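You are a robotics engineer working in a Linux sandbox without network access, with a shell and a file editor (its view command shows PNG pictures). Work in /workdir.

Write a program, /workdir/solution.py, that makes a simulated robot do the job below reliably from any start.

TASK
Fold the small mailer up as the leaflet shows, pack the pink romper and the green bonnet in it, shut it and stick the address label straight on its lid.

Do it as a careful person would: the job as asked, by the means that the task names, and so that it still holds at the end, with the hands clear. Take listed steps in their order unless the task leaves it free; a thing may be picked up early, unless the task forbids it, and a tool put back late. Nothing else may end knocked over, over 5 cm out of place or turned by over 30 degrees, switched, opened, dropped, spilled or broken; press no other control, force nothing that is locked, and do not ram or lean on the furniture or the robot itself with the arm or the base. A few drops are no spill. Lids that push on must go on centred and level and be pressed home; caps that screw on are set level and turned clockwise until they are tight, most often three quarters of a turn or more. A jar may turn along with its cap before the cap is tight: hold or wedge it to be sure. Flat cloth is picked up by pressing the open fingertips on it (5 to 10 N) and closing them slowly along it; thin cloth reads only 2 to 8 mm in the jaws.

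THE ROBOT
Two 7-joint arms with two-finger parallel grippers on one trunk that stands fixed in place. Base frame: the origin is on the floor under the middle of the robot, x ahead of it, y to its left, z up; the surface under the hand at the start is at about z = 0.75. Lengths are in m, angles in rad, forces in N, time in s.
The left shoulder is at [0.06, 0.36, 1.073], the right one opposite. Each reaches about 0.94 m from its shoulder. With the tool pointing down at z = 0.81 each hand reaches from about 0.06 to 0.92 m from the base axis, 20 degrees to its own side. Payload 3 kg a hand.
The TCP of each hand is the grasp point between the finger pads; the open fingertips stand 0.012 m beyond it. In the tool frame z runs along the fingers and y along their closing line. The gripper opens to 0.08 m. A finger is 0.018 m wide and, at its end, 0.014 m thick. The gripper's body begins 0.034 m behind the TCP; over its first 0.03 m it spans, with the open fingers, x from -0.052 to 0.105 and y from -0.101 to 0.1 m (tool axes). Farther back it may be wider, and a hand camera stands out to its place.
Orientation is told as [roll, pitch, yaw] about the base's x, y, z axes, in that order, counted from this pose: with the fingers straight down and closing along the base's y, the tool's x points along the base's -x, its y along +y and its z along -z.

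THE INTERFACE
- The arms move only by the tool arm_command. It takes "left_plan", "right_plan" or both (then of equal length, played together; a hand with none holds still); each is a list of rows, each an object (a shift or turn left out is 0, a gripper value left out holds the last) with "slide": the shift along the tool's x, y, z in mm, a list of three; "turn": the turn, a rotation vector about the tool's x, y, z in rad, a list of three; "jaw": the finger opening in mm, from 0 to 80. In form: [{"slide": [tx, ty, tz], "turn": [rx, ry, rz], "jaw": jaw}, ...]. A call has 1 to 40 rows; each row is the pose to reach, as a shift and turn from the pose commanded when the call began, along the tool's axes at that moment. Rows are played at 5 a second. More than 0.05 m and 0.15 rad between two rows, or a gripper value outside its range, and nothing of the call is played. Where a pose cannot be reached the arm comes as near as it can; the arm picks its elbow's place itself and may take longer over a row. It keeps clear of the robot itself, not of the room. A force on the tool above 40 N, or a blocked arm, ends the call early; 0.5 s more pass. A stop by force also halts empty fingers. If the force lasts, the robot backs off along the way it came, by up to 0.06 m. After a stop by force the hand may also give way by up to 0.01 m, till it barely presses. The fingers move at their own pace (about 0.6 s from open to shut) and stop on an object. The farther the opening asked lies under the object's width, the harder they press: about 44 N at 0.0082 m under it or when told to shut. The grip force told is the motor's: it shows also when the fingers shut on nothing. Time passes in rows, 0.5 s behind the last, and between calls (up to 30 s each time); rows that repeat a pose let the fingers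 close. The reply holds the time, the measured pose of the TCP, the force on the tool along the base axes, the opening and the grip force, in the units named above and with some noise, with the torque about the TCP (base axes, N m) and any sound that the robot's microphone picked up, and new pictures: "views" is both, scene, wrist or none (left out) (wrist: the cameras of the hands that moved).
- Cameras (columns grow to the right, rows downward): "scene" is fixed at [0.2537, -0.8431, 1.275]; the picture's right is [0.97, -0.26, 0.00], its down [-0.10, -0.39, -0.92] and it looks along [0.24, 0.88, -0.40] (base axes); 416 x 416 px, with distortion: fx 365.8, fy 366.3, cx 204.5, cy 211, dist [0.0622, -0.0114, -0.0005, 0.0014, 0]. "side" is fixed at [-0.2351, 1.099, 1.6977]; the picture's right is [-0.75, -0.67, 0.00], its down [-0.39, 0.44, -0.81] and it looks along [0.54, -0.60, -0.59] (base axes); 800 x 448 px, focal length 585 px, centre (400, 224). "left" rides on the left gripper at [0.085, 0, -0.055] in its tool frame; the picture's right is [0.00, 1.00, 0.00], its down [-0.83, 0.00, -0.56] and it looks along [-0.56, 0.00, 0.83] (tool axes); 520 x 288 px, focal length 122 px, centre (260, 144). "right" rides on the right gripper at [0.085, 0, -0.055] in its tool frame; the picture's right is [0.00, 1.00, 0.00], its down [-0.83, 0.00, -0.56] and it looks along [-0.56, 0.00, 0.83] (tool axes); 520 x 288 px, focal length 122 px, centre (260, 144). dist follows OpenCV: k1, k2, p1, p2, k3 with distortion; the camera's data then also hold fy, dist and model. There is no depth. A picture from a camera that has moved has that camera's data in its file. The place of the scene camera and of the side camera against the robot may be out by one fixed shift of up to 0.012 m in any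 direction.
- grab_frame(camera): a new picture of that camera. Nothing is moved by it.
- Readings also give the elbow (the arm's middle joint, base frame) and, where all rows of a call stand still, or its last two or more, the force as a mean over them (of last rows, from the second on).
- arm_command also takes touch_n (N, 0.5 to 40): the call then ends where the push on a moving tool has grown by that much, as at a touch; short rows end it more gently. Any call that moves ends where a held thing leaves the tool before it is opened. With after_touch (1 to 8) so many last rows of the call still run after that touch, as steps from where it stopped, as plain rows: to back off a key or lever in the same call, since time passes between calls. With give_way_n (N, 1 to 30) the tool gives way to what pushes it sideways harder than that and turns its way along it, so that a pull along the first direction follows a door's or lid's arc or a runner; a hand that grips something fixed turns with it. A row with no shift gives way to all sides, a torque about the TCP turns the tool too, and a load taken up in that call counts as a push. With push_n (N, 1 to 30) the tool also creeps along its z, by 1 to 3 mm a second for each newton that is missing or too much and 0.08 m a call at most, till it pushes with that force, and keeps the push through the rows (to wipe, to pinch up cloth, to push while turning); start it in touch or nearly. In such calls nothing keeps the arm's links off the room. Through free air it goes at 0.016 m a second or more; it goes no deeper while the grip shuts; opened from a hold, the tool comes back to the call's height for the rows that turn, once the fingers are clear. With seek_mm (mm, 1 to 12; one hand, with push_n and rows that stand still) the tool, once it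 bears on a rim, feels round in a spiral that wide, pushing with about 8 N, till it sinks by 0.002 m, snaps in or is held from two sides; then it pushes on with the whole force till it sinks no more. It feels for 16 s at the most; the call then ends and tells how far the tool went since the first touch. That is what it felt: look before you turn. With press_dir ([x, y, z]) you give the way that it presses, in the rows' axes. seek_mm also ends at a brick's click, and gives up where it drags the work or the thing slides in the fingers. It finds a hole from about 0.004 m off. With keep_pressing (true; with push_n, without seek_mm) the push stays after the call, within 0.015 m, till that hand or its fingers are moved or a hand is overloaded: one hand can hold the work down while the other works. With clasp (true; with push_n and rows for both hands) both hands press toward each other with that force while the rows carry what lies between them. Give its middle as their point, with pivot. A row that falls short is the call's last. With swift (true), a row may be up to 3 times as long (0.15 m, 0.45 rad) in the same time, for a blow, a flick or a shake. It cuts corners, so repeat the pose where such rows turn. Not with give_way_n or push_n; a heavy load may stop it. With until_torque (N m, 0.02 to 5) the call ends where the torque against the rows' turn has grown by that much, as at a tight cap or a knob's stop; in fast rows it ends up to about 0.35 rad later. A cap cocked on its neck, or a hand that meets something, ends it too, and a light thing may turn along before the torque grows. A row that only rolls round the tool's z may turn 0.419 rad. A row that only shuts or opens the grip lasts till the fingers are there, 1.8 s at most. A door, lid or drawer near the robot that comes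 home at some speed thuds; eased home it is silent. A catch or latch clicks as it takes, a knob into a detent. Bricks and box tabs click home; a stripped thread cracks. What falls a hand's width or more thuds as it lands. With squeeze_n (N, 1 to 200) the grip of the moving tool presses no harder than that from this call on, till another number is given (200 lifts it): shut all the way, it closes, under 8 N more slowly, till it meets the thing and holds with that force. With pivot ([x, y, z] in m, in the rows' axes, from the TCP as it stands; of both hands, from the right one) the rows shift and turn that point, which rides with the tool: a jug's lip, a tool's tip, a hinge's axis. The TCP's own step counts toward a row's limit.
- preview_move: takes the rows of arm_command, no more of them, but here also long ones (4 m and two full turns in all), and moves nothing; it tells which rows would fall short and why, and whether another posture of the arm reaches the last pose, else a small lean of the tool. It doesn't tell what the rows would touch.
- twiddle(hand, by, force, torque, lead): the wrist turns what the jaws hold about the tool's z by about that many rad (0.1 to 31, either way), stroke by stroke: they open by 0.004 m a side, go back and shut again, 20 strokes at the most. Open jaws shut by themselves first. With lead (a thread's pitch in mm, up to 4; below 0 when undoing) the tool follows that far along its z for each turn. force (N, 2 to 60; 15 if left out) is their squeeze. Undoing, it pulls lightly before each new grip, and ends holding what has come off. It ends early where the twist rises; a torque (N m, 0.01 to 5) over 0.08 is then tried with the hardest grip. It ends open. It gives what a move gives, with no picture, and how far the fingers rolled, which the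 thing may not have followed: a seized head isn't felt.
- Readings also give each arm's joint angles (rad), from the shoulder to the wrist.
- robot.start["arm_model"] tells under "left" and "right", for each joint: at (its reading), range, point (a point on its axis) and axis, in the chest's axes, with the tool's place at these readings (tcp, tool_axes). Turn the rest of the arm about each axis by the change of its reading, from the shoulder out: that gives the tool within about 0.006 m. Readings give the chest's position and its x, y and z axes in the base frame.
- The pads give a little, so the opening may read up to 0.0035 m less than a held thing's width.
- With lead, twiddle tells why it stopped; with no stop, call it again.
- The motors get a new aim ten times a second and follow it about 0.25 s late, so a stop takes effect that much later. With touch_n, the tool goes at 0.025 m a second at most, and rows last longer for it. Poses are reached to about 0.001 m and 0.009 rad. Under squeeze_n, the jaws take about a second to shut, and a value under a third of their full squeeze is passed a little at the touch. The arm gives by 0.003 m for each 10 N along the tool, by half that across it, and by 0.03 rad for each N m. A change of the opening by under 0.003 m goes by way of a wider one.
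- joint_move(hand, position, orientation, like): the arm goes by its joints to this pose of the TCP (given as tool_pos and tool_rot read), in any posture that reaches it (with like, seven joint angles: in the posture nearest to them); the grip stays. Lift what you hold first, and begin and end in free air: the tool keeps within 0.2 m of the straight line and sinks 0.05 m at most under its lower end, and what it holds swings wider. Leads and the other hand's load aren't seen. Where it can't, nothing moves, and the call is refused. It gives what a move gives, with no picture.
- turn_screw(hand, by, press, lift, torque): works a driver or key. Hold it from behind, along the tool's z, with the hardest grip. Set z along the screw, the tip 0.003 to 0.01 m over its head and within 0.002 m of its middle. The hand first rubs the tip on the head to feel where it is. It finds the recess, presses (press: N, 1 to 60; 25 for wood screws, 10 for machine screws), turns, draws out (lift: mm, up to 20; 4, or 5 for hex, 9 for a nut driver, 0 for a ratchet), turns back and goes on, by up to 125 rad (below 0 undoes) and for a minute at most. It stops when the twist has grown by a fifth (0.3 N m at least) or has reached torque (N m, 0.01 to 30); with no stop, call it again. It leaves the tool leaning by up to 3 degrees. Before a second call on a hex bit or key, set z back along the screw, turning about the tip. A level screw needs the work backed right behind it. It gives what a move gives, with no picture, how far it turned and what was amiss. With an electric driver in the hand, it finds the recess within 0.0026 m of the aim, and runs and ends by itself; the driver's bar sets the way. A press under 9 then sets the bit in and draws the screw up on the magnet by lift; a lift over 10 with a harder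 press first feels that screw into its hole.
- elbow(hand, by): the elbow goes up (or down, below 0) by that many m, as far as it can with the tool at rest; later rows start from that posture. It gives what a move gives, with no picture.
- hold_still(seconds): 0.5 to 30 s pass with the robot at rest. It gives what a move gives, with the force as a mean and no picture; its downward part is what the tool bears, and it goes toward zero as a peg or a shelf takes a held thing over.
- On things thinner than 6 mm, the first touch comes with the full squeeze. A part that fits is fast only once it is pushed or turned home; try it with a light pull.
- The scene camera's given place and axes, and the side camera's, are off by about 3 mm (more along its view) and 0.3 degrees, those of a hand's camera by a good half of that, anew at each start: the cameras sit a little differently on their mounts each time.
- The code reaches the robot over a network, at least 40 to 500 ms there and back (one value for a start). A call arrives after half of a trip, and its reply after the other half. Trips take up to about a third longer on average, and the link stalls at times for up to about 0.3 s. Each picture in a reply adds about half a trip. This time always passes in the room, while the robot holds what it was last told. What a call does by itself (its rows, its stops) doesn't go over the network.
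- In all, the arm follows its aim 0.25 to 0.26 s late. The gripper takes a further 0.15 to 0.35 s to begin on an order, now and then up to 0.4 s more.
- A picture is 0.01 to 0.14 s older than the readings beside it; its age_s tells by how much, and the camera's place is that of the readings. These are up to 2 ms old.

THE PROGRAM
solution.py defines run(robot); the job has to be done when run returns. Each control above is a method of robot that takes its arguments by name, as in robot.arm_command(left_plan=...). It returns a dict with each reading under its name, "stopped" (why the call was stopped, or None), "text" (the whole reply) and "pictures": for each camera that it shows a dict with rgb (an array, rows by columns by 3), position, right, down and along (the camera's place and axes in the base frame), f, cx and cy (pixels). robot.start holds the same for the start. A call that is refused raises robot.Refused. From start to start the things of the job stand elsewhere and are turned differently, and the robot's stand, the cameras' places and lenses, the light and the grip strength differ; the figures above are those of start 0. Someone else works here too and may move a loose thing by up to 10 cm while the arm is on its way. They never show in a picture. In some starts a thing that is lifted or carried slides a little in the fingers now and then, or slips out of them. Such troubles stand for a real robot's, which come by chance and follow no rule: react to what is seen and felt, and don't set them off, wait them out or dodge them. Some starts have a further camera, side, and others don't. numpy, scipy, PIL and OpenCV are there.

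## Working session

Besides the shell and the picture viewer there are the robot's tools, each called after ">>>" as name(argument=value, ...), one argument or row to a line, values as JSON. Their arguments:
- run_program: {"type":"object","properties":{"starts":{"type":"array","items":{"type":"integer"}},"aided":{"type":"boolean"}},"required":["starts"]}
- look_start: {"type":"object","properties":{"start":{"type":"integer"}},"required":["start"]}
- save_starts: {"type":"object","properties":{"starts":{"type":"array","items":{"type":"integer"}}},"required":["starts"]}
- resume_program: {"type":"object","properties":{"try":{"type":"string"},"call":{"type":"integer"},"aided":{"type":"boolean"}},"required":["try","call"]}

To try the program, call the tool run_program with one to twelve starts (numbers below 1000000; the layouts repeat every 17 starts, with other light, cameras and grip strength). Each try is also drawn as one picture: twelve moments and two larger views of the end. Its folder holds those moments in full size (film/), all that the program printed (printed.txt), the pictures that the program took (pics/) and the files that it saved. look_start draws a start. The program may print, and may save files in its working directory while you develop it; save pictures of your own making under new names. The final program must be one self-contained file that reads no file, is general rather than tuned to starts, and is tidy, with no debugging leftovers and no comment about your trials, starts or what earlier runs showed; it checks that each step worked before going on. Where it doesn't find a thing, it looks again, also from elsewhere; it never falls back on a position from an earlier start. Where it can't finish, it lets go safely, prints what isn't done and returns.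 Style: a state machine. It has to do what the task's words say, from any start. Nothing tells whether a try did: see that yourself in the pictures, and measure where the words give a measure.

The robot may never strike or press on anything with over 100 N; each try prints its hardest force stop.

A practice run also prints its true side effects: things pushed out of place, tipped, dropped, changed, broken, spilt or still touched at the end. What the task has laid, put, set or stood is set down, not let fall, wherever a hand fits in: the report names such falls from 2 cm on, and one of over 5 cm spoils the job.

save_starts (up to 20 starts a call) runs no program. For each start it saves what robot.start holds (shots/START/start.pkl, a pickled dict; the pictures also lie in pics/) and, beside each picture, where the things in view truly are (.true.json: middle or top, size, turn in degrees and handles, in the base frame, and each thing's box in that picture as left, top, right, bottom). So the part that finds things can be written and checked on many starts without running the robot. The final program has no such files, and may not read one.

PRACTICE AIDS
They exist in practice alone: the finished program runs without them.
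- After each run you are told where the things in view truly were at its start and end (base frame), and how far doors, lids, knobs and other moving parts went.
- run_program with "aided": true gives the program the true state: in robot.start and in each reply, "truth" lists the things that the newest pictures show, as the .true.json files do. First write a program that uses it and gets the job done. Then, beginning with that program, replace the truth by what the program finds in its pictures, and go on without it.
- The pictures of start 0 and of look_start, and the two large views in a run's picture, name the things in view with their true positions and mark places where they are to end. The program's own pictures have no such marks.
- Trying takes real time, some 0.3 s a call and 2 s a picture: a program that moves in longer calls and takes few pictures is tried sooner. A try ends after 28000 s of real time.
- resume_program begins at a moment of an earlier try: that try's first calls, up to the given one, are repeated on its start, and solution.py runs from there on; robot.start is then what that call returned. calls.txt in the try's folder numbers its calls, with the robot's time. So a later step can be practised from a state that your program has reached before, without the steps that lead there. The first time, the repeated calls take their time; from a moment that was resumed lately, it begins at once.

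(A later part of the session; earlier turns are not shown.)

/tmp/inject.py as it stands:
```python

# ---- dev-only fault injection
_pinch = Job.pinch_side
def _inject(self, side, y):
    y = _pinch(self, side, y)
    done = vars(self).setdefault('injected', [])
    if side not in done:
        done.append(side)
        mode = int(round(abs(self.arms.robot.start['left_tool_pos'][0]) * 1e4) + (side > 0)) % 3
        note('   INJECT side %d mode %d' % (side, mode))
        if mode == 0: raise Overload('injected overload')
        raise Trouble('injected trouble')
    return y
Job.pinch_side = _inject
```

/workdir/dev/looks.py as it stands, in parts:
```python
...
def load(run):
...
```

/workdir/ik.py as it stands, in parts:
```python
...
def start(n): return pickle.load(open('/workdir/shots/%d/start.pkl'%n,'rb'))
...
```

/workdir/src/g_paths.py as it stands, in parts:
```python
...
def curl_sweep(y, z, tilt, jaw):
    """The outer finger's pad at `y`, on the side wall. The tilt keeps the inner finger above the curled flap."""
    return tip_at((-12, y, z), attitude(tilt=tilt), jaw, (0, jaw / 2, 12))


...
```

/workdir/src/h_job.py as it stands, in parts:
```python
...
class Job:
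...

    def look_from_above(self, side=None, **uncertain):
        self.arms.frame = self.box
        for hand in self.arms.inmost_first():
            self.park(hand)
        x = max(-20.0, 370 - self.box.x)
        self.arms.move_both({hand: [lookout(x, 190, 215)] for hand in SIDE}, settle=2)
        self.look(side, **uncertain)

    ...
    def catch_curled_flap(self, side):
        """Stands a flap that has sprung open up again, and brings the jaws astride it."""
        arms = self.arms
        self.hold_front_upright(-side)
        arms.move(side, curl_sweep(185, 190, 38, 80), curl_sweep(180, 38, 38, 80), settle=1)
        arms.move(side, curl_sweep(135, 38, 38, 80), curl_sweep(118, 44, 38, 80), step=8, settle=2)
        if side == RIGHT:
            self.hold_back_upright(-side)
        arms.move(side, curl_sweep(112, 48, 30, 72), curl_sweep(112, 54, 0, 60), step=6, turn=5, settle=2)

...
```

```bash
cd /workdir && time python3 mock.py 9; time python3 dev/audit.py 9 0 3 10 14; grep -n "def square_walls\|def catch_curled" solution.py; python3 - <<'E'
import pickle,glob
for n in range(17):
    try:
        s=pickle.load(open('/workdir/shots/%d/start.pkl'%n,'rb')); print(n, s['left_tool_pos'])
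    except Exception as e: print(n,e)
E
```

```text
TROUBLE fold_right 142 injected trouble
Could not fold and lock the right wall: injected trouble.
TROUBLE fold_left 240 injected trouble
Could not fold and lock the left wall: injected trouble.
The mailer is packed, shut and labelled.
END square_walls t=1069 wall=4
layout 9
TROUBLE fold_right 142 injected trouble
Could not fold and lock the right wall: injected trouble.
TROUBLE fold_left 240 injected trouble
Could not fold and lock the left wall: injected trouble.
The mailer is packed, shut and labelled.
END square_walls t=1072 wall=4
  hands raise_front:1249<raise_front 18 fin- palm
  hands clear_hands:1794<clear_hands 21 blk palm
  hands let_go_tuck:1435<clear_hands 21 blk palm
  hands roll_flap:1401<fold_left 18 palm blk
  hands roll_flap:1404<fold_left 15 palm blk
  hands latch:1442<fold_left 10 palm blk
  hands pinch_side:1461<fold_left 14 palm blk
  hands catch_curled_flap:1414<fold_left 10 palm blk
layout 0
TROUBLE fold_right 142 injected trouble
Could not fold and lock the right wall: injected trouble.
TROUBLE fold_left 240 injected trouble
Could not fold and lock the left wall: injected trouble.
The mailer is packed, shut and labelled.
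END square_walls t=1074 wall=4
   raise_back:1284<raise_back bagged navy top 9 l cam
   raise_back:1285<raise_back bagged navy top 11 l cam
   raise_back:1292<raise_back bagged navy top 12 l cam
   raise_back:1294<raise_back bagged navy top 12 l cam
   raise_back:1296<raise_back bagged navy top 12 l cam
   raise_back:1298<raise_back bagged navy top 12 l cam
   raise_back:1300<raise_back bagged navy top 12 l cam
   raise_back:1301<raise_back bagged navy top 12 l cam
   fold_ears:1358<fold_right bagged grey top 5 r pilot
   fold_ears:1359<fold_right bagged grey top 13 r l7
   fold_ears:1363<fold_right bagged grey top 9 r tip-
   catch_curled_flap:1410<fold_right bagged grey top 1 r palm
   catch_curled_flap:1411<fold_right bagged grey top 7 r palm
   fold_ears:1363<fold_left bagged navy top 9 l palm
   raise_flap:1379<fold_left bagged grey top 14 r cam
   raise_flap:1380<fold_left bagged grey top 14 r cam
   raise_flap:1381<fold_left bagged grey top 14 r cam
   pinch_up:1543<pack_romper bagged navy top 11 l palm
   pinch_up:1544<pack_romper bagged navy top 0 l palm
   pinch_up:1547<pack_romper bagged navy top 7 l palm
layout 3
TROUBLE fold_right 142 injected trouble
Could not fold and lock the right wall: injected trouble.
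TROUBLE fold_left 240 injected trouble
Could not fold and lock the left wall: injected trouble.
The mailer is packed, shut and labelled.
END square_walls t=1074 wall=4
   fold_ears:1358<fold_left bagged navy top 1 l l7
   fold_ears:1359<fold_left bagged navy top 9 l l7
   fold_ears:1361<fold_left bagged navy top 12 l blk
   fold_ears:1363<fold_left bagged navy top 5 l tip+
   raise_flap:1380<fold_left bagged navy top 14 l tip+
   catch_curled_flap:1410<fold_left bagged navy top 0 l palm
   catch_curled_flap:1411<fold_left bagged navy top 3 l palm
   pick_garment:1523<pack_romper bagged navy top 11 l fin+
   pinch_up:1543<pack_romper bagged navy top 4 l fin+
   pinch_up:1544<pack_romper bagged navy top 0 l palm
   pinch_up:1547<pack_romper bagged navy top 7 l palm
layout 10
TROUBLE fold_right 142 injected trouble
Could not fold and lock the right wall: injected trouble.
TROUBLE fold_left 240 injected trouble
Could not fold and lock the left wall: injected trouble.
The mailer is packed, shut and labelled.
END square_walls t=1076 wall=5
   raise_back:1284<raise_back bagged navy top 11 l cam
   raise_back:1285<raise_back bagged navy top 14 l cam
   raise_back:1292<raise_back bagged navy top 14 l cam
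   raise_back:1294<raise_back bagged navy top 14 l cam
   raise_back:1296<raise_back bagged navy top 14 l cam
   raise_back:1298<raise_back bagged navy top 14 l cam
   raise_back:1300<raise_back bagged navy top 14 l cam
   raise_back:1301<raise_back bagged navy top 14 l cam
   fold_ears:1363<fold_left bagged navy top 9 l palm
   pinch_up:1544<pack_romper bagged navy top 10 l palm
   pinch_up:1547<pack_romper bagged navy top 12 l palm
   pinch_up:1543<pack_bonnet bagged navy top 11 l palm
   pinch_up:1544<pack_bonnet bagged navy top 0 l palm
   pinch_up:1547<pack_bonnet bagged navy top 7 l palm
layout 14
1406:    def catch_curled_flap(self, side):
1765:    def square_walls(self):
0 [0.429, 0.5398, 0.993]
1 [0.5102, 0.2984, 1.0226]
2 [0.3726, 0.4216, 1.0651]
3 [0.5278, 0.1854, 1.0692]
4 [0.5402, 0.2714, 1.0265]
5 [0.6671, 0.1872, 1.0301]
6 [0.5709, 0.2949, 1.0473]
7 [0.4416, 0.3008, 1.0052]
8 [0.5109, 0.1956, 1.0836]
9 [0.5293, 0.2439, 1.0258]
10 [0.3324, 0.4683, 1.052]
11 [0.4135, 0.4736, 0.9988]
12 [0.5878, 0.27, 0.999]
13 [0.477, 0.2989, 1.0044]
14 [0.4647, 0.2603, 1.0015]
15 [0.5745, 0.2097, 1.0324]
16 [0.4588, 0.2419, 1.0384]
real	0m4.858s
user	0m4.338s
sys	0m0.554s
Traceback (most recent call last):
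  File "/workdir/dev/audit.py", line 73, in <module>
    for i,n in enumerate(args): print('layout',n); audit(int(n),hands=i==0)
                                                   ~~~~~^^^^^^^^^^^^^^^^^^^
  File "/workdir/dev/audit.py", line 52, in audit
    S,log=record(n); O=obst.obstacles(n); H={}; B={}; last=None
          ~~~~~~^^^
  File "/workdir/dev/audit.py", line 9, in record
    sys.argv=['mock',str(n)]; M={}; exec(src,M); S=M['S']; R=M['Robot'](); log=[]
                                    ~~~~^^^^^^^
  File "<string>", line 8, in <module>
  File "/workdir/dev/data.py", line 5, in survey
    d='/workdir/runs/%s_start%d/'%(run,n); log=json.load(open(d+'log.json'))
                                                         ~~~~^^^^^^^^^^^^^^
FileNotFoundError: [Errno 2] No such file or directory: '/workdir/runs/061_start14/log.json'

real	0m31.100s
user	0m29.473s
sys	0m1.690s
```

```bash
cd /workdir && python3 - <<'E'
p='src/h_job.py'; s=open(p).read()
s=s.replace("curl_sweep(185, 190, 38, 80), curl_sweep(180, 38, 38, 80)","curl_sweep(178, 190, 38, 80), curl_sweep(174, 43, 38, 80)")
s=s.replace("curl_sweep(135, 38, 38, 80), curl_sweep(118, 44, 38, 80)","curl_sweep(138, 43, 38, 80), curl_sweep(118, 44, 38, 80)")
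open(p,'w').write(s)
E
python3 build.py fall=0 recover=1 extra=/tmp/inject.py && python3 mock.py 9
```

```text
TROUBLE fold_right 142 injected trouble
Could not fold and lock the right wall: injected trouble.
TROUBLE fold_left 240 injected trouble
Could not fold and lock the left wall: injected trouble.
The mailer is packed, shut and labelled.
END square_walls t=1069 wall=4
```

>>> run_program(
  starts=[136,133,141,139,128],
  aided=true,
)

```text
start 136: the program ran to its end; ended at 1180 s after 487 calls; force stops 1, the hardest at 40 N; side effects: none; picture: runs/084_start136/film.png
truly, at the start (base frame, m): small mailer middle [0.341, 0.1, 0.751], turned -88.0 degrees; pink romper middle [0.355, 0.414, 0.758], turned -3.0 degrees; small mailer inside top [0.345, 0.101, 0.753], turned -88.0 degrees; green bonnet middle [0.319, 0.537, 0.759], turned 48.0 degrees; address label middle [0.291, -0.298, 0.825], turned -80.0 degrees; small mailer right lid wing middle [0.505, -0.01, 0.751], turned to 0.0 degrees (shut 90.0, open 0.0); small mailer left inner wall middle [0.333, 0.307, 0.751], turned to -0.0 degrees (shut 90.0, open 0.0); small mailer tuck flap middle [0.577, 0.109, 0.751], turned to -0.0 degrees (shut 90.0, open 0.0); small mailer right back ear middle [0.424, -0.018, 0.751], turned to 0.0 degrees (shut 90.0, open 0.0); small mailer lid middle [0.501, 0.106, 0.751], turned to -0.0 degrees (shut 90.0, open 0.0); bagged navy top middle [0.617, 0.527, 0.782], turned -88.0 degrees; small mailer left wall top middle [0.335, 0.272, 0.751], turned to -0.0 degrees (shut 90.0, open 0.0); small mailer back wall middle [0.422, 0.103, 0.751], turned to -0.0 degrees (shut 90.0, open 0.0); small mailer left outer wall middle [0.336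, 0.236, 0.751], turned to -0.0 degrees (shut 90.0, open 0.0); small mailer left back ear middle [0.416, 0.224, 0.751], turned to 0.0 degrees (shut 90.0, open 0.0); small mailer right outer wall middle [0.346, -0.036, 0.751], turned to -0.0 degrees (shut 90.0, open 0.0)
truly, at the end (base frame, m): small mailer middle [0.55, 0.058, 0.751], turned -89.0 degrees; pink romper middle [0.555, 0.054, 0.76]; small mailer inside top [0.554, 0.058, 0.753], turned -89.0 degrees; green bonnet middle [0.555, 0.054, 0.776]; address label middle [0.55, 0.06, 0.816], turned -89.0 degrees; small mailer right wall top middle [0.553, -0.042, 0.817], turned to 86.4 degrees (shut 90.0, open 0.0); small mailer left wall top middle [0.548, 0.158, 0.817], turned to 89.7 degrees (shut 90.0, open 0.0); small mailer left lid wing middle [0.55, 0.15, 0.791], turned to 89.1 degrees (shut 90.0, open 0.0); small mailer right lid wing middle [0.554, -0.033, 0.791], turned to 92.1 degrees (shut 90.0, open 0.0); small mailer right outer wall middle [0.553, -0.046, 0.784], turned to 89.6 degrees (shut 90.0, open 0.0); small mailer left outer wall middle [0.548, 0.161, 0.784], turned to 89.6 degrees (shut 90.0, open 0.0); small mailer right inner wall middle [0.552, -0.039, 0.785], turned to 93.0 degrees (shut 90.0, open 0.0); small mailer left inner wall middle [0.548, 0.154, 0.785], turned to 89.7 degrees (shut 90.0, open 0.0); small mailer right front ear middle [0.525, -0.043, 0.783], turned to 89.4 degrees (shut 90.0, open 0.0); small mailer left front ear middle [0.52, 0.157, 0.783], turned to 89.4 degrees (shut 90.0, open 0.0); small mailer right back ear middle [0.579, -0.042, 0.782], turned to 89.4 degrees (shut 90.0, open 0.0)
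truly, parts that move: small mailer right lid wing turns from 90 (shut) to 0 (open) degrees: 0 at the start, -0.8 to 155.1 on the way, 92.1 at the end; small mailer left inner wall turns from 90 (shut) to 0 (open) degrees: -0 at the start, -0 to 112.8 on the way, 89.7 at the end; small mailer tuck flap turns from 90 (shut) to 0 (open) degrees: -0 at the start, -0.9 to 116 on the way, 88.4 at the end; small mailer right back ear turns from 90 (shut) to 0 (open) degrees: 0 at the start, -1.1 to 138.7 on the way, 89.4 at the end; small mailer lid turns from 90 (shut) to 0 (open) degrees: -0 at the start, -2.4 to 94.9 on the way, 91.2 at the end; small mailer left wall top turns from 90 (shut) to 0 (open) degrees: -0 at the start, -0.8 to 98.4 on the way, 89.7 at the end; small mailer back wall turns from 90 (shut) to 0 (open) degrees: -0 at the start, -0 to 91.2 on the way, 91.2 at the end; small mailer left outer wall turns from 90 (shut) to 0 (open) degrees: -0 at the start, -0 to 90.4 on the way, 89.6 at the end
TROUBLE fold_left 218 injected trouble
Could not fold and lock the left wall: injected trouble.
The mailer is packed, shut and labelled.
END square_walls t=1177 wall=2435

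start 133: the program ran to its end; ended at 1028 s after 475 calls; force stops 0; side effects: none; picture: runs/084_start133/film.png
truly, at the start (base frame, m): small mailer middle [0.395, -0.05, 0.751], turned -90.0 degrees; pink romper middle [0.43, 0.255, 0.758], turned 0.0 degrees; small mailer inside top [0.399, -0.05, 0.753], turned -90.0 degrees; green bonnet middle [0.389, 0.383, 0.759], turned -106.0 degrees; address label middle [0.357, -0.414, 0.825], turned -98.0 degrees; small mailer right back ear middle [0.475, -0.171, 0.751], turned to 0.0 degrees (shut 90.0, open 0.0); small mailer right lid wing middle [0.555, -0.164, 0.751], turned to 0.0 degrees (shut 90.0, open 0.0); small mailer right wall top middle [0.396, -0.222, 0.751], turned to -0.0 degrees (shut 90.0, open 0.0); small mailer right inner wall middle [0.396, -0.257, 0.751], turned to -0.0 degrees (shut 90.0, open 0.0); small mailer right outer wall middle [0.396, -0.186, 0.751], turned to -0.0 degrees (shut 90.0, open 0.0); small mailer back wall middle [0.476, -0.049, 0.751], turned to -0.0 degrees (shut 90.0, open 0.0); small mailer lid middle [0.555, -0.049, 0.751], turned to -0.0 degrees (shut 90.0, open 0.0); label feeder middle [0.4, -0.42, 0.787], turned -98.0 degrees; small mailer right front ear middle [0.316, -0.172, 0.751], turned to -0.0 degrees (shut 90.0, open 0.0); small mailer tuck flap middle [0.631, -0.048, 0.751], turned to -0.0 degrees (shut 90.0, open 0.0); small mailer front wall middle [0.314, -0.051, 0.751], turned to 0.0 degrees (shut 90.0, open 0.0)
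truly, at the end (base frame, m): small mailer middle [0.555, -0.033, 0.751], turned -89.0 degrees; pink romper middle [0.557, -0.036, 0.76]; small mailer inside top [0.559, -0.033, 0.753], turned -89.0 degrees; green bonnet middle [0.56, -0.039, 0.777]; address label middle [0.554, -0.029, 0.816], turned -89.0 degrees; small mailer right wall top middle [0.557, -0.133, 0.817], turned to 88.1 degrees (shut 90.0, open 0.0); small mailer left wall top middle [0.553, 0.067, 0.817], turned to 85.9 degrees (shut 90.0, open 0.0); small mailer right lid wing middle [0.559, -0.125, 0.791], turned to 89.1 degrees (shut 90.0, open 0.0); small mailer left lid wing middle [0.555, 0.059, 0.791], turned to 89.1 degrees (shut 90.0, open 0.0); small mailer right outer wall middle [0.557, -0.137, 0.784], turned to 89.6 degrees (shut 90.0, open 0.0); small mailer left outer wall middle [0.553, 0.07, 0.784], turned to 89.6 degrees (shut 90.0, open 0.0); small mailer right front ear middle [0.53, -0.134, 0.783], turned to 89.4 degrees (shut 90.0, open 0.0); small mailer right inner wall middle [0.557, -0.13, 0.785], turned to 91.3 degrees (shut 90.0, open 0.0); small mailer left inner wall middle [0.553, 0.063, 0.785], turned to 93.4 degrees (shut 90.0, open 0.0); small mailer left front ear middle [0.525, 0.066, 0.783], turned to 89.4 degrees (shut 90.0, open 0.0); small mailer right back ear middle [0.584, -0.133, 0.782], turned to 89.4 degrees (shut 90.0, open 0.0)
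truly, parts that move: small mailer right back ear turns from 90 (shut) to 0 (open) degrees: 0 at the start, -1.1 to 137.2 on the way, 89.4 at the end; small mailer right lid wing turns from 90 (shut) to 0 (open) degrees: 0 at the start, -0.1 to 147 on the way, 89.1 at the end; small mailer right wall top turns from 90 (shut) to 0 (open) degrees: -0 at the start, -0 to 94.5 on the way, 88.1 at the end; small mailer right inner wall turns from 90 (shut) to 0 (open) degrees: -0 at the start, -0 to 112.3 on the way, 91.3 at the end; small mailer right outer wall turns from 90 (shut) to 0 (open) degrees: -0 at the start, -0 to 90.4 on the way, 89.6 at the end; small mailer back wall turns from 90 (shut) to 0 (open) degrees: -0 at the start, -0 to 133.7 on the way, 91.1 at the end; small mailer lid turns from 90 (shut) to 0 (open) degrees: -0 at the start, -2.6 to 94.2 on the way, 91.4 at the end; small mailer right front ear turns from 90 (shut) to 0 (open) degrees: -0 at the start, -5.6 to 138.5 on the way, 89.4 at the end
TROUBLE fold_left 207 injected trouble
Could not fold and lock the left wall: injected trouble.
The mailer is packed, shut and labelled.
END square_walls t=1027 wall=2244

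start 141: the program ran to its end; ended at 430 s after 208 calls; force stops 2, the hardest at 47 N; side effects: none; picture: runs/084_start141/film.png
truly, at the start (base frame, m): small mailer middle [0.547, -0.1, 0.751], turned -90.0 degrees; pink romper middle [0.591, 0.241, 0.758], turned 6.0 degrees; small mailer inside top [0.551, -0.1, 0.753], turned -90.0 degrees; green bonnet middle [0.513, 0.367, 0.759], turned -85.0 degrees; address label middle [0.547, -0.46, 0.825], turned -90.0 degrees; label feeder middle [0.59, -0.46, 0.787], turned -90.0 degrees; small mailer right inner wall middle [0.547, -0.307, 0.751], turned to -0.0 degrees (shut 90.0, open 0.0); small mailer right wall top middle [0.547, -0.272, 0.751], turned to -0.0 degrees (shut 90.0, open 0.0); small mailer right outer wall middle [0.547, -0.236, 0.751], turned to -0.0 degrees (shut 90.0, open 0.0); small mailer right back ear middle [0.626, -0.221, 0.751], turned to 0.0 degrees (shut 90.0, open 0.0); small mailer left inner wall middle [0.547, 0.107, 0.751], turned to -0.0 degrees (shut 90.0, open 0.0); small mailer right lid wing middle [0.707, -0.216, 0.751], turned to 0.0 degrees (shut 90.0, open 0.0); small mailer left wall top middle [0.547, 0.072, 0.751], turned to -0.0 degrees (shut 90.0, open 0.0); small mailer right front ear middle [0.467, -0.221, 0.751], turned to -0.0 degrees (shut 90.0, open 0.0); bagged navy top middle [0.817, 0.327, 0.782], turned -88.0 degrees; small mailer left outer wall middle [0.547, 0.036, 0.751], turned to -0.0 degrees (shut 90.0, open 0.0)
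truly, at the end (base frame, m): small mailer middle [0.499, -0.094, 0.751], turned -91.0 degrees; pink romper middle [0.591, 0.241, 0.758], turned 6.0 degrees; small mailer inside top [0.503, -0.094, 0.753], turned -91.0 degrees; green bonnet middle [0.513, 0.367, 0.759], turned -85.0 degrees; address label middle [0.547, -0.46, 0.825], turned -90.0 degrees; small mailer tuck flap middle [0.558, -0.095, 0.933], turned to 0.6 degrees (shut 90.0, open 0.0); small mailer lid middle [0.568, -0.095, 0.858], turned to 31.2 degrees (shut 90.0, open 0.0); small mailer right lid wing middle [0.567, -0.211, 0.857], turned to -1.3 degrees (shut 90.0, open 0.0); small mailer left lid wing middle [0.57, 0.021, 0.857], turned to 0.1 degrees (shut 90.0, open 0.0); small mailer right inner wall middle [0.497, -0.221, 0.83], turned to 77.4 degrees (shut 90.0, open 0.0); small mailer right back ear middle [0.539, -0.197, 0.788], turned to 83.6 degrees (shut 90.0, open 0.0); small mailer back wall middle [0.561, -0.095, 0.781], turned to 66.3 degrees (shut 90.0, open 0.0); small mailer right wall top middle [0.497, -0.241, 0.804], turned to 5.4 degrees (shut 90.0, open 0.0); small mailer right front ear middle [0.465, -0.195, 0.785], turned to 84.4 degrees (shut 90.0, open 0.0); small mailer left back ear middle [0.563, 0.026, 0.78], turned to -0.7 degrees (shut 90.0, open 0.0); small mailer right outer wall middle [0.497, -0.218, 0.777], turned to 50.0 degrees (shut 90.0, open 0.0)
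truly, parts that move: small mailer right inner wall turns from 90 (shut) to 0 (open) degrees: -0 at the start, -0 to 130.8 on the way, 77.4 at the end; small mailer right wall top turns from 90 (shut) to 0 (open) degrees: -0 at the start, -17.4 to 93.1 on the way, 5.4 at the end; small mailer right outer wall turns from 90 (shut) to 0 (open) degrees: -0 at the start, -0 to 90.4 on the way, 50 at the end; small mailer right back ear turns from 90 (shut) to 0 (open) degrees: 0 at the start, -1.1 to 142.1 on the way, 83.6 at the end; small mailer left inner wall turns from 90 (shut) to 0 (open) degrees: -0 at the start, -0 to 2.8 on the way, 0.9 at the end; small mailer right lid wing turns from 90 (shut) to 0 (open) degrees: 0 at the start, -1.3 to 0.3 on the way, -1.3 at the end; small mailer left wall top turns from 90 (shut) to 0 (open) degrees: -0 at the start, -0.7 to 3.5 on the way, 0.8 at the end; small mailer right front ear turns from 90 (shut) to 0 (open) degrees: -0 at the start, -6 to 142.8 on the way, 84.4 at the end
TROUBLE fold_right 132 injected trouble
Could not fold and lock the right wall: injected trouble.
TROUBLE fold_right 168 stopped in row 4 (right hand): the force on the tool passed its limit at 40 N (the readings are from after the stop); the commanded pose is 
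Could not fold and lock the right wall: stopped in row 4 (right hand): the force on the tool passed its limit at 40 N (the readings are from after the stop); the commanded pose is now the measured one.
TROUBLE fold_right 203 stopped in row 3 (right hand): the force on the tool passed its limit at 47 N (the readings are from after the stop); the commanded pose is 
Could not fold and lock the right wall: stopped in row 3 (right hand): the force on the tool passed its limit at 47 N (the readings are from after the stop); the commanded pose is now the measured one.
Not done: fold and lock the right wall; fold and lock the left wall; pack the romper; pack the bonnet; fold the tuck flap and the left wing; fold the right wing; shut the lid; take the label; lay the label on the lid; rub the label down; set the front and back walls square.
END fold_right t=430 wall=808

start 139: the program ran to its end; ended at 1097 s after 486 calls; force stops 0; side effects: none; picture: runs/084_start139/film.png
truly, at the start (base frame, m): small mailer middle [0.397, -0.1, 0.751], turned -90.0 degrees; pink romper middle [0.43, 0.205, 0.758], turned 0.0 degrees; small mailer inside top [0.401, -0.1, 0.753], turned -90.0 degrees; green bonnet middle [0.431, 0.336, 0.759], turned -73.0 degrees; address label middle [0.355, -0.489, 0.825], turned -83.0 degrees; bagged navy top middle [0.667, 0.327, 0.782], turned -88.0 degrees; bagged checked shirt middle [0.722, 0.341, 0.763], turned -89.0 degrees; small mailer left lid wing middle [0.557, 0.016, 0.751], turned to 0.0 degrees (shut 90.0, open 0.0); small mailer left back ear middle [0.476, 0.021, 0.751], turned to 0.0 degrees (shut 90.0, open 0.0); small mailer right lid wing middle [0.557, -0.216, 0.751], turned to 0.0 degrees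 (shut 90.0, open 0.0); small mailer left inner wall middle [0.397, 0.107, 0.751], turned to -0.0 degrees (shut 90.0, open 0.0); front flap middle [0.92, 0.333, 1.045], turned to 0.0 degrees (shut 0.0, open 90.0); small mailer right back ear middle [0.476, -0.221, 0.751], turned to 0.0 degrees (shut 90.0, open 0.0); front flap middle [0.922, 0.337, 0.961], turned to 0.0 degrees (shut 0.0, open 90.0); small mailer left wall top middle [0.397, 0.072, 0.751], turned to -0.0 degrees (shut 90.0, open 0.0); small mailer right wall top middle [0.397, -0.272, 0.751], turned to -0.0 degrees (shut 90.0, open 0.0)
truly, at the end (base frame, m): small mailer middle [0.548, -0.022, 0.751], turned -89.0 degrees; pink romper middle [0.55, -0.021, 0.76]; small mailer inside top [0.552, -0.022, 0.753], turned -89.0 degrees; green bonnet middle [0.573, -0.025, 0.772]; address label middle [0.547, -0.02, 0.816], turned -89.0 degrees; small mailer right wall top middle [0.55, -0.122, 0.817], turned to 87.5 degrees (shut 90.0, open 0.0); small mailer left wall top middle [0.547, 0.078, 0.817], turned to 87.1 degrees (shut 90.0, open 0.0); small mailer right lid wing middle [0.552, -0.115, 0.791], turned to 89.1 degrees (shut 90.0, open 0.0); small mailer left lid wing middle [0.549, 0.07, 0.791], turned to 89.1 degrees (shut 90.0, open 0.0); small mailer right outer wall middle [0.55, -0.126, 0.784], turned to 89.6 degrees (shut 90.0, open 0.0); small mailer left outer wall middle [0.547, 0.081, 0.784], turned to 89.6 degrees (shut 90.0, open 0.0); small mailer right inner wall middle [0.55, -0.119, 0.785], turned to 91.9 degrees (shut 90.0, open 0.0); small mailer right front ear middle [0.522, -0.123, 0.783], turned to 89.4 degrees (shut 90.0, open 0.0); small mailer left inner wall middle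 [0.547, 0.074, 0.785], turned to 92.3 degrees (shut 90.0, open 0.0); small mailer left front ear middle [0.519, 0.077, 0.783], turned to 89.4 degrees (shut 90.0, open 0.0); small mailer right back ear middle [0.577, -0.122, 0.782], turned to 89.4 degrees (shut 90.0, open 0.0)
truly, parts that move: small mailer left lid wing turns from 90 (shut) to 0 (open) degrees: 0 at the start, 0 to 141.2 on the way, 89.1 at the end; small mailer left back ear turns from 90 (shut) to 0 (open) degrees: 0 at the start, -3.5 to 143.2 on the way, 89.4 at the end; small mailer right lid wing turns from 90 (shut) to 0 (open) degrees: 0 at the start, -1.5 to 148.9 on the way, 89.1 at the end; small mailer left inner wall turns from 90 (shut) to 0 (open) degrees: -0 at the start, -0 to 111.7 on the way, 92.3 at the end; front flap turns from 0 (shut) to 90 (open) degrees: 0 at the start, 0 to 0 on the way, 0 at the end; small mailer right back ear turns from 90 (shut) to 0 (open) degrees: 0 at the start, -1.2 to 141.7 on the way, 89.4 at the end; front flap turns from 0 (shut) to 90 (open) degrees: 0 at the start, 0 to 0 on the way, 0 at the end; small mailer left wall top turns from 90 (shut) to 0 (open) degrees: -0 at the start, -0.8 to 98.9 on the way, 87.1 at the end
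TROUBLE fold_left 218 injected trouble
Could not fold and lock the left wall: injected trouble.
The mailer is packed, shut and labelled.
END square_walls t=1095 wall=2436

start 128: the program ran to its end; ended at 443 s after 209 calls; force stops 1, the hardest at 48 N; side effects: order box right side is still touched; order box right roll is still touched; order box right inner is still touched; picture: runs/084_start128/film.png
truly, at the start (base frame, m): small mailer middle [0.488, -0.049, 0.751], turned -91.0 degrees; pink romper middle [0.526, 0.274, 0.758], turned 7.0 degrees; small mailer inside top [0.492, -0.049, 0.753], turned -91.0 degrees; green bonnet middle [0.495, 0.393, 0.759], turned 9.0 degrees; address label middle [0.458, -0.452, 0.825], turned -81.0 degrees; small mailer right back ear middle [0.565, -0.171, 0.751], turned to 0.0 degrees (shut 90.0, open 0.0); small mailer left inner wall middle [0.492, 0.158, 0.751], turned to -0.0 degrees (shut 90.0, open 0.0); small mailer right wall top middle [0.485, -0.221, 0.751], turned to -0.0 degrees (shut 90.0, open 0.0); small mailer left wall top middle [0.491, 0.123, 0.751], turned to -0.0 degrees (shut 90.0, open 0.0); small mailer right outer wall middle [0.485, -0.185, 0.751], turned to -0.0 degrees (shut 90.0, open 0.0); small mailer right inner wall middle [0.484, -0.256, 0.751], turned to -0.0 degrees (shut 90.0, open 0.0); small mailer right lid wing middle [0.646, -0.167, 0.751], turned to 0.0 degrees (shut 90.0, open 0.0); small mailer left outer wall middle [0.49, 0.087, 0.751], turned to -0.0 degrees (shut 90.0, open 0.0); small mailer left back ear middle [0.57, 0.071, 0.751], turned to 0.0 degrees (shut 90.0, open 0.0); small mailer right front ear middle [0.406, -0.169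, 0.751], turned to -0.0 degrees (shut 90.0, open 0.0); small mailer back wall middle [0.569, -0.05, 0.751], turned to -0.0 degrees (shut 90.0, open 0.0)
truly, at the end (base frame, m): small mailer middle [0.39, -0.116, 0.943], turned -10.0 degrees; pink romper middle [0.526, 0.274, 0.758], turned 7.0 degrees; small mailer inside top [0.393, -0.115, 0.94], turned -10.0 degrees; green bonnet middle [0.495, 0.393, 0.759], turned 9.0 degrees; address label middle [0.458, -0.452, 0.825], turned -81.0 degrees; small mailer right inner wall middle [0.531, -0.088, 1.042], turned to 97.0 degrees (shut 90.0, open 0.0); small mailer right wall top middle [0.529, -0.12, 1.041], turned to -16.6 degrees (shut 90.0, open 0.0); small mailer right outer wall middle [0.5, -0.125, 1.02], turned to 18.8 degrees (shut 90.0, open 0.0); small mailer right back ear middle [0.5, -0.095, 0.972], turned to 83.1 degrees (shut 90.0, open 0.0); small mailer right front ear middle [0.457, -0.097, 1.034], turned to 80.8 degrees (shut 90.0, open 0.0); small mailer right lid wing middle [0.546, -0.029, 0.947], turned to -1.4 degrees (shut 90.0, open 0.0); small mailer tuck flap middle [0.463, 0.06, 0.883], turned to 37.7 degrees (shut 90.0, open 0.0); small mailer back wall middle [0.428, -0.085, 0.896], turned to 69.1 degrees (shut 90.0, open 0.0); small mailer front wall middle [0.361, -0.086, 0.991], turned to 76.8 degrees (shut 90.0, open 0.0); small mailer lid middle [0.452, -0.011, 0.881], turned to 1.8 degrees (shut 90.0, open 0.0); small mailer left lid wing middle [0.358, 0.005, 0.816], turned to 0.1 degrees (shut 90.0, open 0.0)
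truly, parts that move: small mailer right back ear turns from 90 (shut) to 0 (open) degrees: 0 at the start, -1.2 to 140.7 on the way, 83.1 at the end; small mailer left inner wall turns from 90 (shut) to 0 (open) degrees: -0 at the start, -0 to 2.4 on the way, 1 at the end; small mailer right wall top turns from 90 (shut) to 0 (open) degrees: -0 at the start, -35.6 to 94.2 on the way, -16.6 at the end; small mailer left wall top turns from 90 (shut) to 0 (open) degrees: -0 at the start, -0.8 to 3.1 on the way, 0.9 at the end; small mailer right outer wall turns from 90 (shut) to 0 (open) degrees: -0 at the start, -0 to 95.7 on the way, 18.8 at the end; small mailer right inner wall turns from 90 (shut) to 0 (open) degrees: -0 at the start, -0 to 111.2 on the way, 97 at the end; small mailer right lid wing turns from 90 (shut) to 0 (open) degrees: 0 at the start, -9.3 to 0.3 on the way, -1.4 at the end; small mailer left outer wall turns from 90 (shut) to 0 (open) degrees: -0 at the start, -0 to 2.7 on the way, 0.5 at the end
TROUBLE fold_right 142 injected trouble
Could not fold and lock the right wall: injected trouble.
TROUBLE fold_right 172 the tuck flap is not between the fingers
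Could not fold and lock the right wall: the tuck flap is not between the fingers.
TROUBLE fold_right 205 stopped in row 3 (right hand): the force on the tool passed its limit at 48 N (the readings are from after the stop); the commanded pose is 
Could not fold and lock the right wall: stopped in row 3 (right hand): the force on the tool passed its limit at 48 N (the readings are from after the stop); the commanded pose is now the measured one.
Not done: fold and lock the right wall; fold and lock the left wall; pack the romper; pack the bonnet; fold the tuck flap and the left wing; fold the right wing; shut the lid; take the label; lay the label on the lid; rub the label down; set the front and back walls square.
END fold_right t=442 wall=883
```

```bash
cd /workdir; sed -n '/INJECT/,$p' runs/084_start141/trace.txt | sed -E 's/ (lbe|lfe|li|lo|lt)-?[0-9]+\b//g; s/F\((-?[01]) (-?[01]) (-?[01])\)//g; s/look_from_above/lfa/' | grep -v "joint_move" | cut -c1-210 | head -60
```

```text
   INJECT side -1 mode 1
!! TROUBLE injected trouble
133 t309 clear_hands:1794  R(-12.1 -99.6 27.2)w31.2  [ba91 fr83 LID1 rbe89 rfe89 ri94 ro89 rt71 rw-1 box(559 -65 1) y0 t0]
134 t312 clear_hands:1794  R(-10.5 -100.6 225.1)w31.1  [ba90 LID2 rbe86 rfe84 ri61 ro51 rt53 rw-1 box(556 -66 2) y0 t1]
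135 t313 let_go_tuck:1434  L(41.1 59.7 197.7)w59.8  [ba83 fr82 LID1 rbe84 rfe84 ri61 rt53 rw-1 box(556 -66 1) y0 t0]
136 t315 let_go_tuck:1435  L(-17.3 139.8 243.7)w59.8  [fr82 LID1 rbe84 rfe84 ri61 ro51 rt53 rw-1 box(556 -66 0) y0 t0]
137 t316 clear_hands:1794  R(-10.2 -100.4 271.3)w31.1  [lbe-1 LID1 rbe84 rfe84 ri61 rt53 rw-1 box(556 -66 0) y0 t0]
140 t324 lfa:1093  L(-21.4 189.0 215.1)w0.0 R(-19.8 -190.5 215.2)w0.0  [lbe-1 rbe84 rfe84 ri61 ro51 rt53 rw-1 box(556 -66 0) y0 t0]
   LOOK 141 0.9s err(-1.6 2.0 0.1) mis 0.001/0.023 fr-8 ba+7 rfe-8 rbe-1 ro+0 rt-2 ri-1  true(556.0 -65.8 0.0) rbe84 rfe84 ri61 ro51 rt53 rw-1 box(556 -66 0) y0 t0
== fold_right call 143 t=324 wall 608
144 t326 fold_side:1328  R(-1.9 -229.9 259.9)w0.0  [lbe-1 LID1 ri61 rt53 rw-1 box(556 -66 0) y0 t0]
145 t330 hold_wall:1099  L(-61.2 77.2 78.0)w36.1  [ba80 fr82 LID1 rfe84 box(556 -66 0) y0 t0]
146 t332 hold_wall:1100  L(-54.7 70.1 38.2)w36.1  [ba80 fr82 LID1 rfe84 ri61 box(556 -66 0) y0 t0]
147 t333 hold_wall:1101  L(-53.9 70.7 38.0)w2.6  [ba79 fr82 LID1 rfe84 ri61 box(554 -66 1) y0 t0]
148 t334 hold_wall:1102  L(-56.7 71.1 38.4)w2.6  [ba78 fr78 LID1 rfe84 ri61 box(554 -66 1) y0 t0]
149 t335 carry:1120  L(-57.1 71.0 40.3)w2.6  [ba78 fr77 LID1 rfe84 ri61 box(553 -66 2) y0 t1]
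150 t336 carry:1122  L(-57.4 70.4 40.2)w2.6  [ba78 fr77 LID1 rfe84 ri61 box(553 -72 2) y0 t1]
151 t337 carry:1123  L(-57.0 69.2 37.6)F(-2 1 8)w2.6  [ba78 fr78 LID1 rfe84 ri61 box(554 -74 1) y0 t0]
152 t339 carry:1124  l(-57.0 69.1 37.5)F(-2 0 9)w2.6 R(-21.2 -201.1 199.5)w0.0  [ba78 fr78 LID1 rt53 rw-1 box(554 -74 1) y0 t0]
   LOOK 153 0.4s err(0.1 2.3 -0.1) mis 0.009/0.009 ba+1  true(554.4 -73.8 -0.2) ba78 fr78 LID1 rt53 rw-1 box(554 -74 0) y0 t0
157 t343 hold_front_upright:1417  L(-48.0 69.5 38.6)F(-2 2 10)w2.6  [ba77 fr90 LID1 rfe86 ri61 box(555 -75 1) y0 t0]
158 t346 catch_curled_flap:1410  l(-47.9 69.5 38.6)F(-1 1 11)w2.6 R(-11.2 -143.8 69.2)w80.0  [fr90 rbe84 rfe86 ri61 ro51 rt53 rw-1 box(555 -75 1) y0 t0]
159 t349 catch_curled_flap:1411  l(-47.9 69.5 38.5)F(-1 -0 12)w2.6 R(-12.0 -86.8 68.3)w80.0  [fr90 rbe85 rfe88 ri60 ro77 rt52 rw-1 box(555 -75 1) y0 t0]
160 t350 let_go_wall:1111  L(-49.3 70.2 38.2)w29.6  [ba77 fr82 rbe84 rfe84 ri60 ro59 rt52 rw-1 box(556 -60 1) y-1 t0]
161 t352 let_go_wall:1112  L(-64.3 91.1 149.1)w29.6  [ba77 fr82 LID1 rbe84 rfe84 ri60 ro58 rt52 rw-1 box(556 -58 1) y-1 t0]
162 t354 hold_back_upright:1426  L(86.7 57.9 193.3)w79.9  [ba77 fr82 LID1 rbe84 rfe84 ri60 ro56 rt52 rw-1 box(556 -56 1) y-2 t0]
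163 t356 hold_back_upright:1427  L(86.7 58.0 193.4)w2.8  [ba78 fr82 rbe84 rfe84 ri60 ro57 rt52 rw-1 tu-1 box(553 -57 1) y-1 t0]
164 t359 hold_back_upright:1430  L(40.6 59.7 197.3)w2.8  [ba89 fr82 LID2 rbe86 rfe84 ri60 ro56 rt52 rw-1 tu1 box(549 -56 1) y0 t0]
165 t362 catch_curled_flap:1414  l(40.4 59.4 197.1)F(1 -2 -1)w2.8 R(-11.0 -81.2 58.4)F(-2 2 7)w60.6  [ba90 fr82 LID2 rbe88 rfe95 ri86 ro78 rt31 rw-1 tu1 box(549 -57 0) y0 t0]
166 t363 latch:1442  R(-11.2 -81.1 58.5)F(0 2 4)w60.4  [ba90 fr82 LID2 rbe88 rfe94 ri86 ro77 rt32 rw-1 tu1 box(549 -57 0) y0 t0]
167 t364 latch:1442  l(40.0 58.5 196.8)F(1 -4 -1)w2.7 R(-10.5 -74.8 50.4)F(-1 11 20)w56.2  [ba90 fr84 LID2 rbe89 rfe114 ri106 ro86 rt12 rw-1 tu1 box(549 -58 0) y0 t0]
168 t366 latch:1442  l(40.1 57.4 197.1)F(0 0 2)w2.8 R(-8.0 -72.0 46.8)w60.8 STOP stopped in row 4 (right hand): the force on the tool passed its limit at 40 N (the readings are from after the stop); the command
!! TROUBLE stopped in row 4 (right hand): the force on the tool passed its limit at 40 N (the readings are from after the stop); the commanded pose is now the measured one
169 t368 clear_hands:1794  R(-10.1 -74.5 227.3)w46.7  [ba88 fr82 LID2 rbe85 rfe84 ri62 rt36 rw-1 tu2 box(546 -60 1) y0 t0]
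170 t370 let_go_tuck:1434  L(39.4 56.9 196.6)w59.5  [ba81 fr82 LID1 rbe84 rfe84 ri62 rt36 rw-1 tu2 box(546 -60 1) y0 t0]
171 t371 let_go_tuck:1435  L(-21.2 137.5 240.9)w59.5  [fr82 LID1 rbe84 rfe84 ri62 ro50 rt36 rw-1 tu2 box(546 -60 0) y0 t0]
172 t373 clear_hands:1794  R(-10.0 -75.4 272.7)w46.7  [lbe-1 LID1 rbe84 rfe84 ri62 rt36 rw-1 tu2 box(546 -60 0) y0 t0]
175 t380 lfa:1093  L(-21.4 190.6 215.0)w0.5 R(-19.6 -189.5 214.2)w0.0  [lbe-1 rbe84 rfe84 ri62 ro50 rt36 rw-1 tu2 box(546 -60 0) y0 t0]
   LOOK 176 1.1s err(-1.2 1.7 0.2) mis 0.001/0.013 fr-9 ba+2 rfe-23 rbe+8 ro+0 rt+1 ri-0  true(546.0 -59.9 0.0) rbe84 rfe84 ri62 ro50 rt36 rw-1 tu2 box(546 -60 0) y0 t0
== fold_right call 178 t=380 wall 709
179 t383 fold_side:1328  R(1.2 -228.5 258.4)w0.0  [lbe-1 LID1 ri62 rt36 rw-1 tu2 box(546 -60 0) y0 t0]
180 t386 hold_wall:1099  L(-59.3 76.5 77.1)w35.8  [ba80 fr82 LID1 rfe84 tu2 box(546 -60 0) y0 t0]
181 t388 hold_wall:1100  L(-55.0 70.5 38.4)w35.8  [ba80 fr82 LID1 rbe84 rfe84 box(546 -60 0) y0 t0]
182 t389 hold_wall:1101  L(-55.0 70.5 38.6)w3.0  [ba80 fr81 LID1 rbe84 rfe84 box(544 -60 1) y0 t0]
183 t390 hold_wall:1102  L(-57.1 69.6 38.5)w3.0  [ba78 fr78 LID1 rbe84 rfe84 box(544 -61 1) y0 t0]
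184 t391 carry:1120  L(-57.0 70.7 40.7)w3.0  [ba78 fr76 LID1 rbe84 rfe84 box(544 -59 2) y0 t1]
185 t392 carry:1122  L(-57.0 70.1 40.4)w3.0  [ba78 fr77 LID1 rbe84 rfe84 box(555 -71 2) y0 t1]
186 t394 carry:1123  L(-56.2 68.6 38.2)F(-1 -0 7)w3.0  [ba78 fr78 LID1 rbe84 rfe84 box(556 -73 1) y0 t0]
187 t395 carry:1124  l(-56.1 68.5 38.2)F(0 -1 6)w3.0 R(-21.3 -199.3 198.5)w0.0  [ba78 fr78 LID1 ri62 box(556 -73 1) y0 t0]
   LOOK 188 0.4s err(0.3 2.0 -0.2) mis 0.008/0.010 ba+1  true(555.6 -73.1 0.2) ba78 fr78 LID1 ri62 box(556 -73 1) y0 t0
192 t400 hold_front_upright:1417  L(-47.9 69.1 39.1)F(-1 0 10)w3.0  [ba77 fr90 LID1 rbe84 rfe86 box(556 -74 1) y0 t0]
193 t402 catch_curled_flap:1410  l(-48.0 69.1 39.0)F(0 -2 9)w3.0 R(-12.6 -142.8 66.8)w79.7  [fr90 rbe84 rfe86 ri62 ro50 rt36 box(557 -74 1) y0 t0]
194 t405 catch_curled_flap:1411  l(-48.0 69.2 39.0)F(-0 -1 7)w3.0 R(-12.6 -86.3 68.8)w79.8  [fr90 rbe85 rfe88 ri62 ro76 rt36 box(557 -74 1) y0 t0]
195 t406 let_go_wall:1111  L(-49.1 69.1 39.9)w29.7  [ba77 fr82 rbe84 rfe84 ri62 ro59 rt36 box(558 -58 1) y-1 t0]
196 t408 let_go_wall:1112  L(-65.9 88.9 152.8)w29.7  [ba77 fr82 LID1 rbe84 rfe84 ri62 ro58 rt36 box(557 -57 1) y-1 t0]
197 t411 hold_back_upright:1426  L(87.6 59.2 194.1)w79.6  [ba77 fr82 LID1 rbe84 rfe84 ri62 ro55 rt36 tu1 box(558 -54 0) y-1 t0]
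198 t413 hold_back_upright:1427  L(87.7 59.4 194.3)w2.8  [ba78 fr82 rbe84 rfe84 ri62 ro56 rt36 box(555 -54 1) y0 t0]
199 t415 hold_back_upright:1430  L(41.5 60.2 198.0)w2.8  [ba89 fr82 LID2 rbe86 rfe84 ri62 ro56 rt36 tu1 box(551 -54 1) y0 t0]
200 t418 catch_curled_flap:1414  l(41.0 58.2 198.7)F(0 -5 1)w2.8 R(-11.5 -79.6 55.9)F(1 5 3)w65.4  [ba89 fr83 LID2 rbe88 rfe107 ri104 ro77 rt11 tu1 box(551 -60 2) y0 t1]
201 t419 latch:1442  l(41.0 58.6 198.9)F(0 -2 2)w2.8 R(-11.6 -79.9 56.6)F(0 4 3)w65.4  [ba89 fr83 LID2 rbe88 rfe105 ri104 ro77 rt11 tu1 box(550 -61 3) y0 t1]
```

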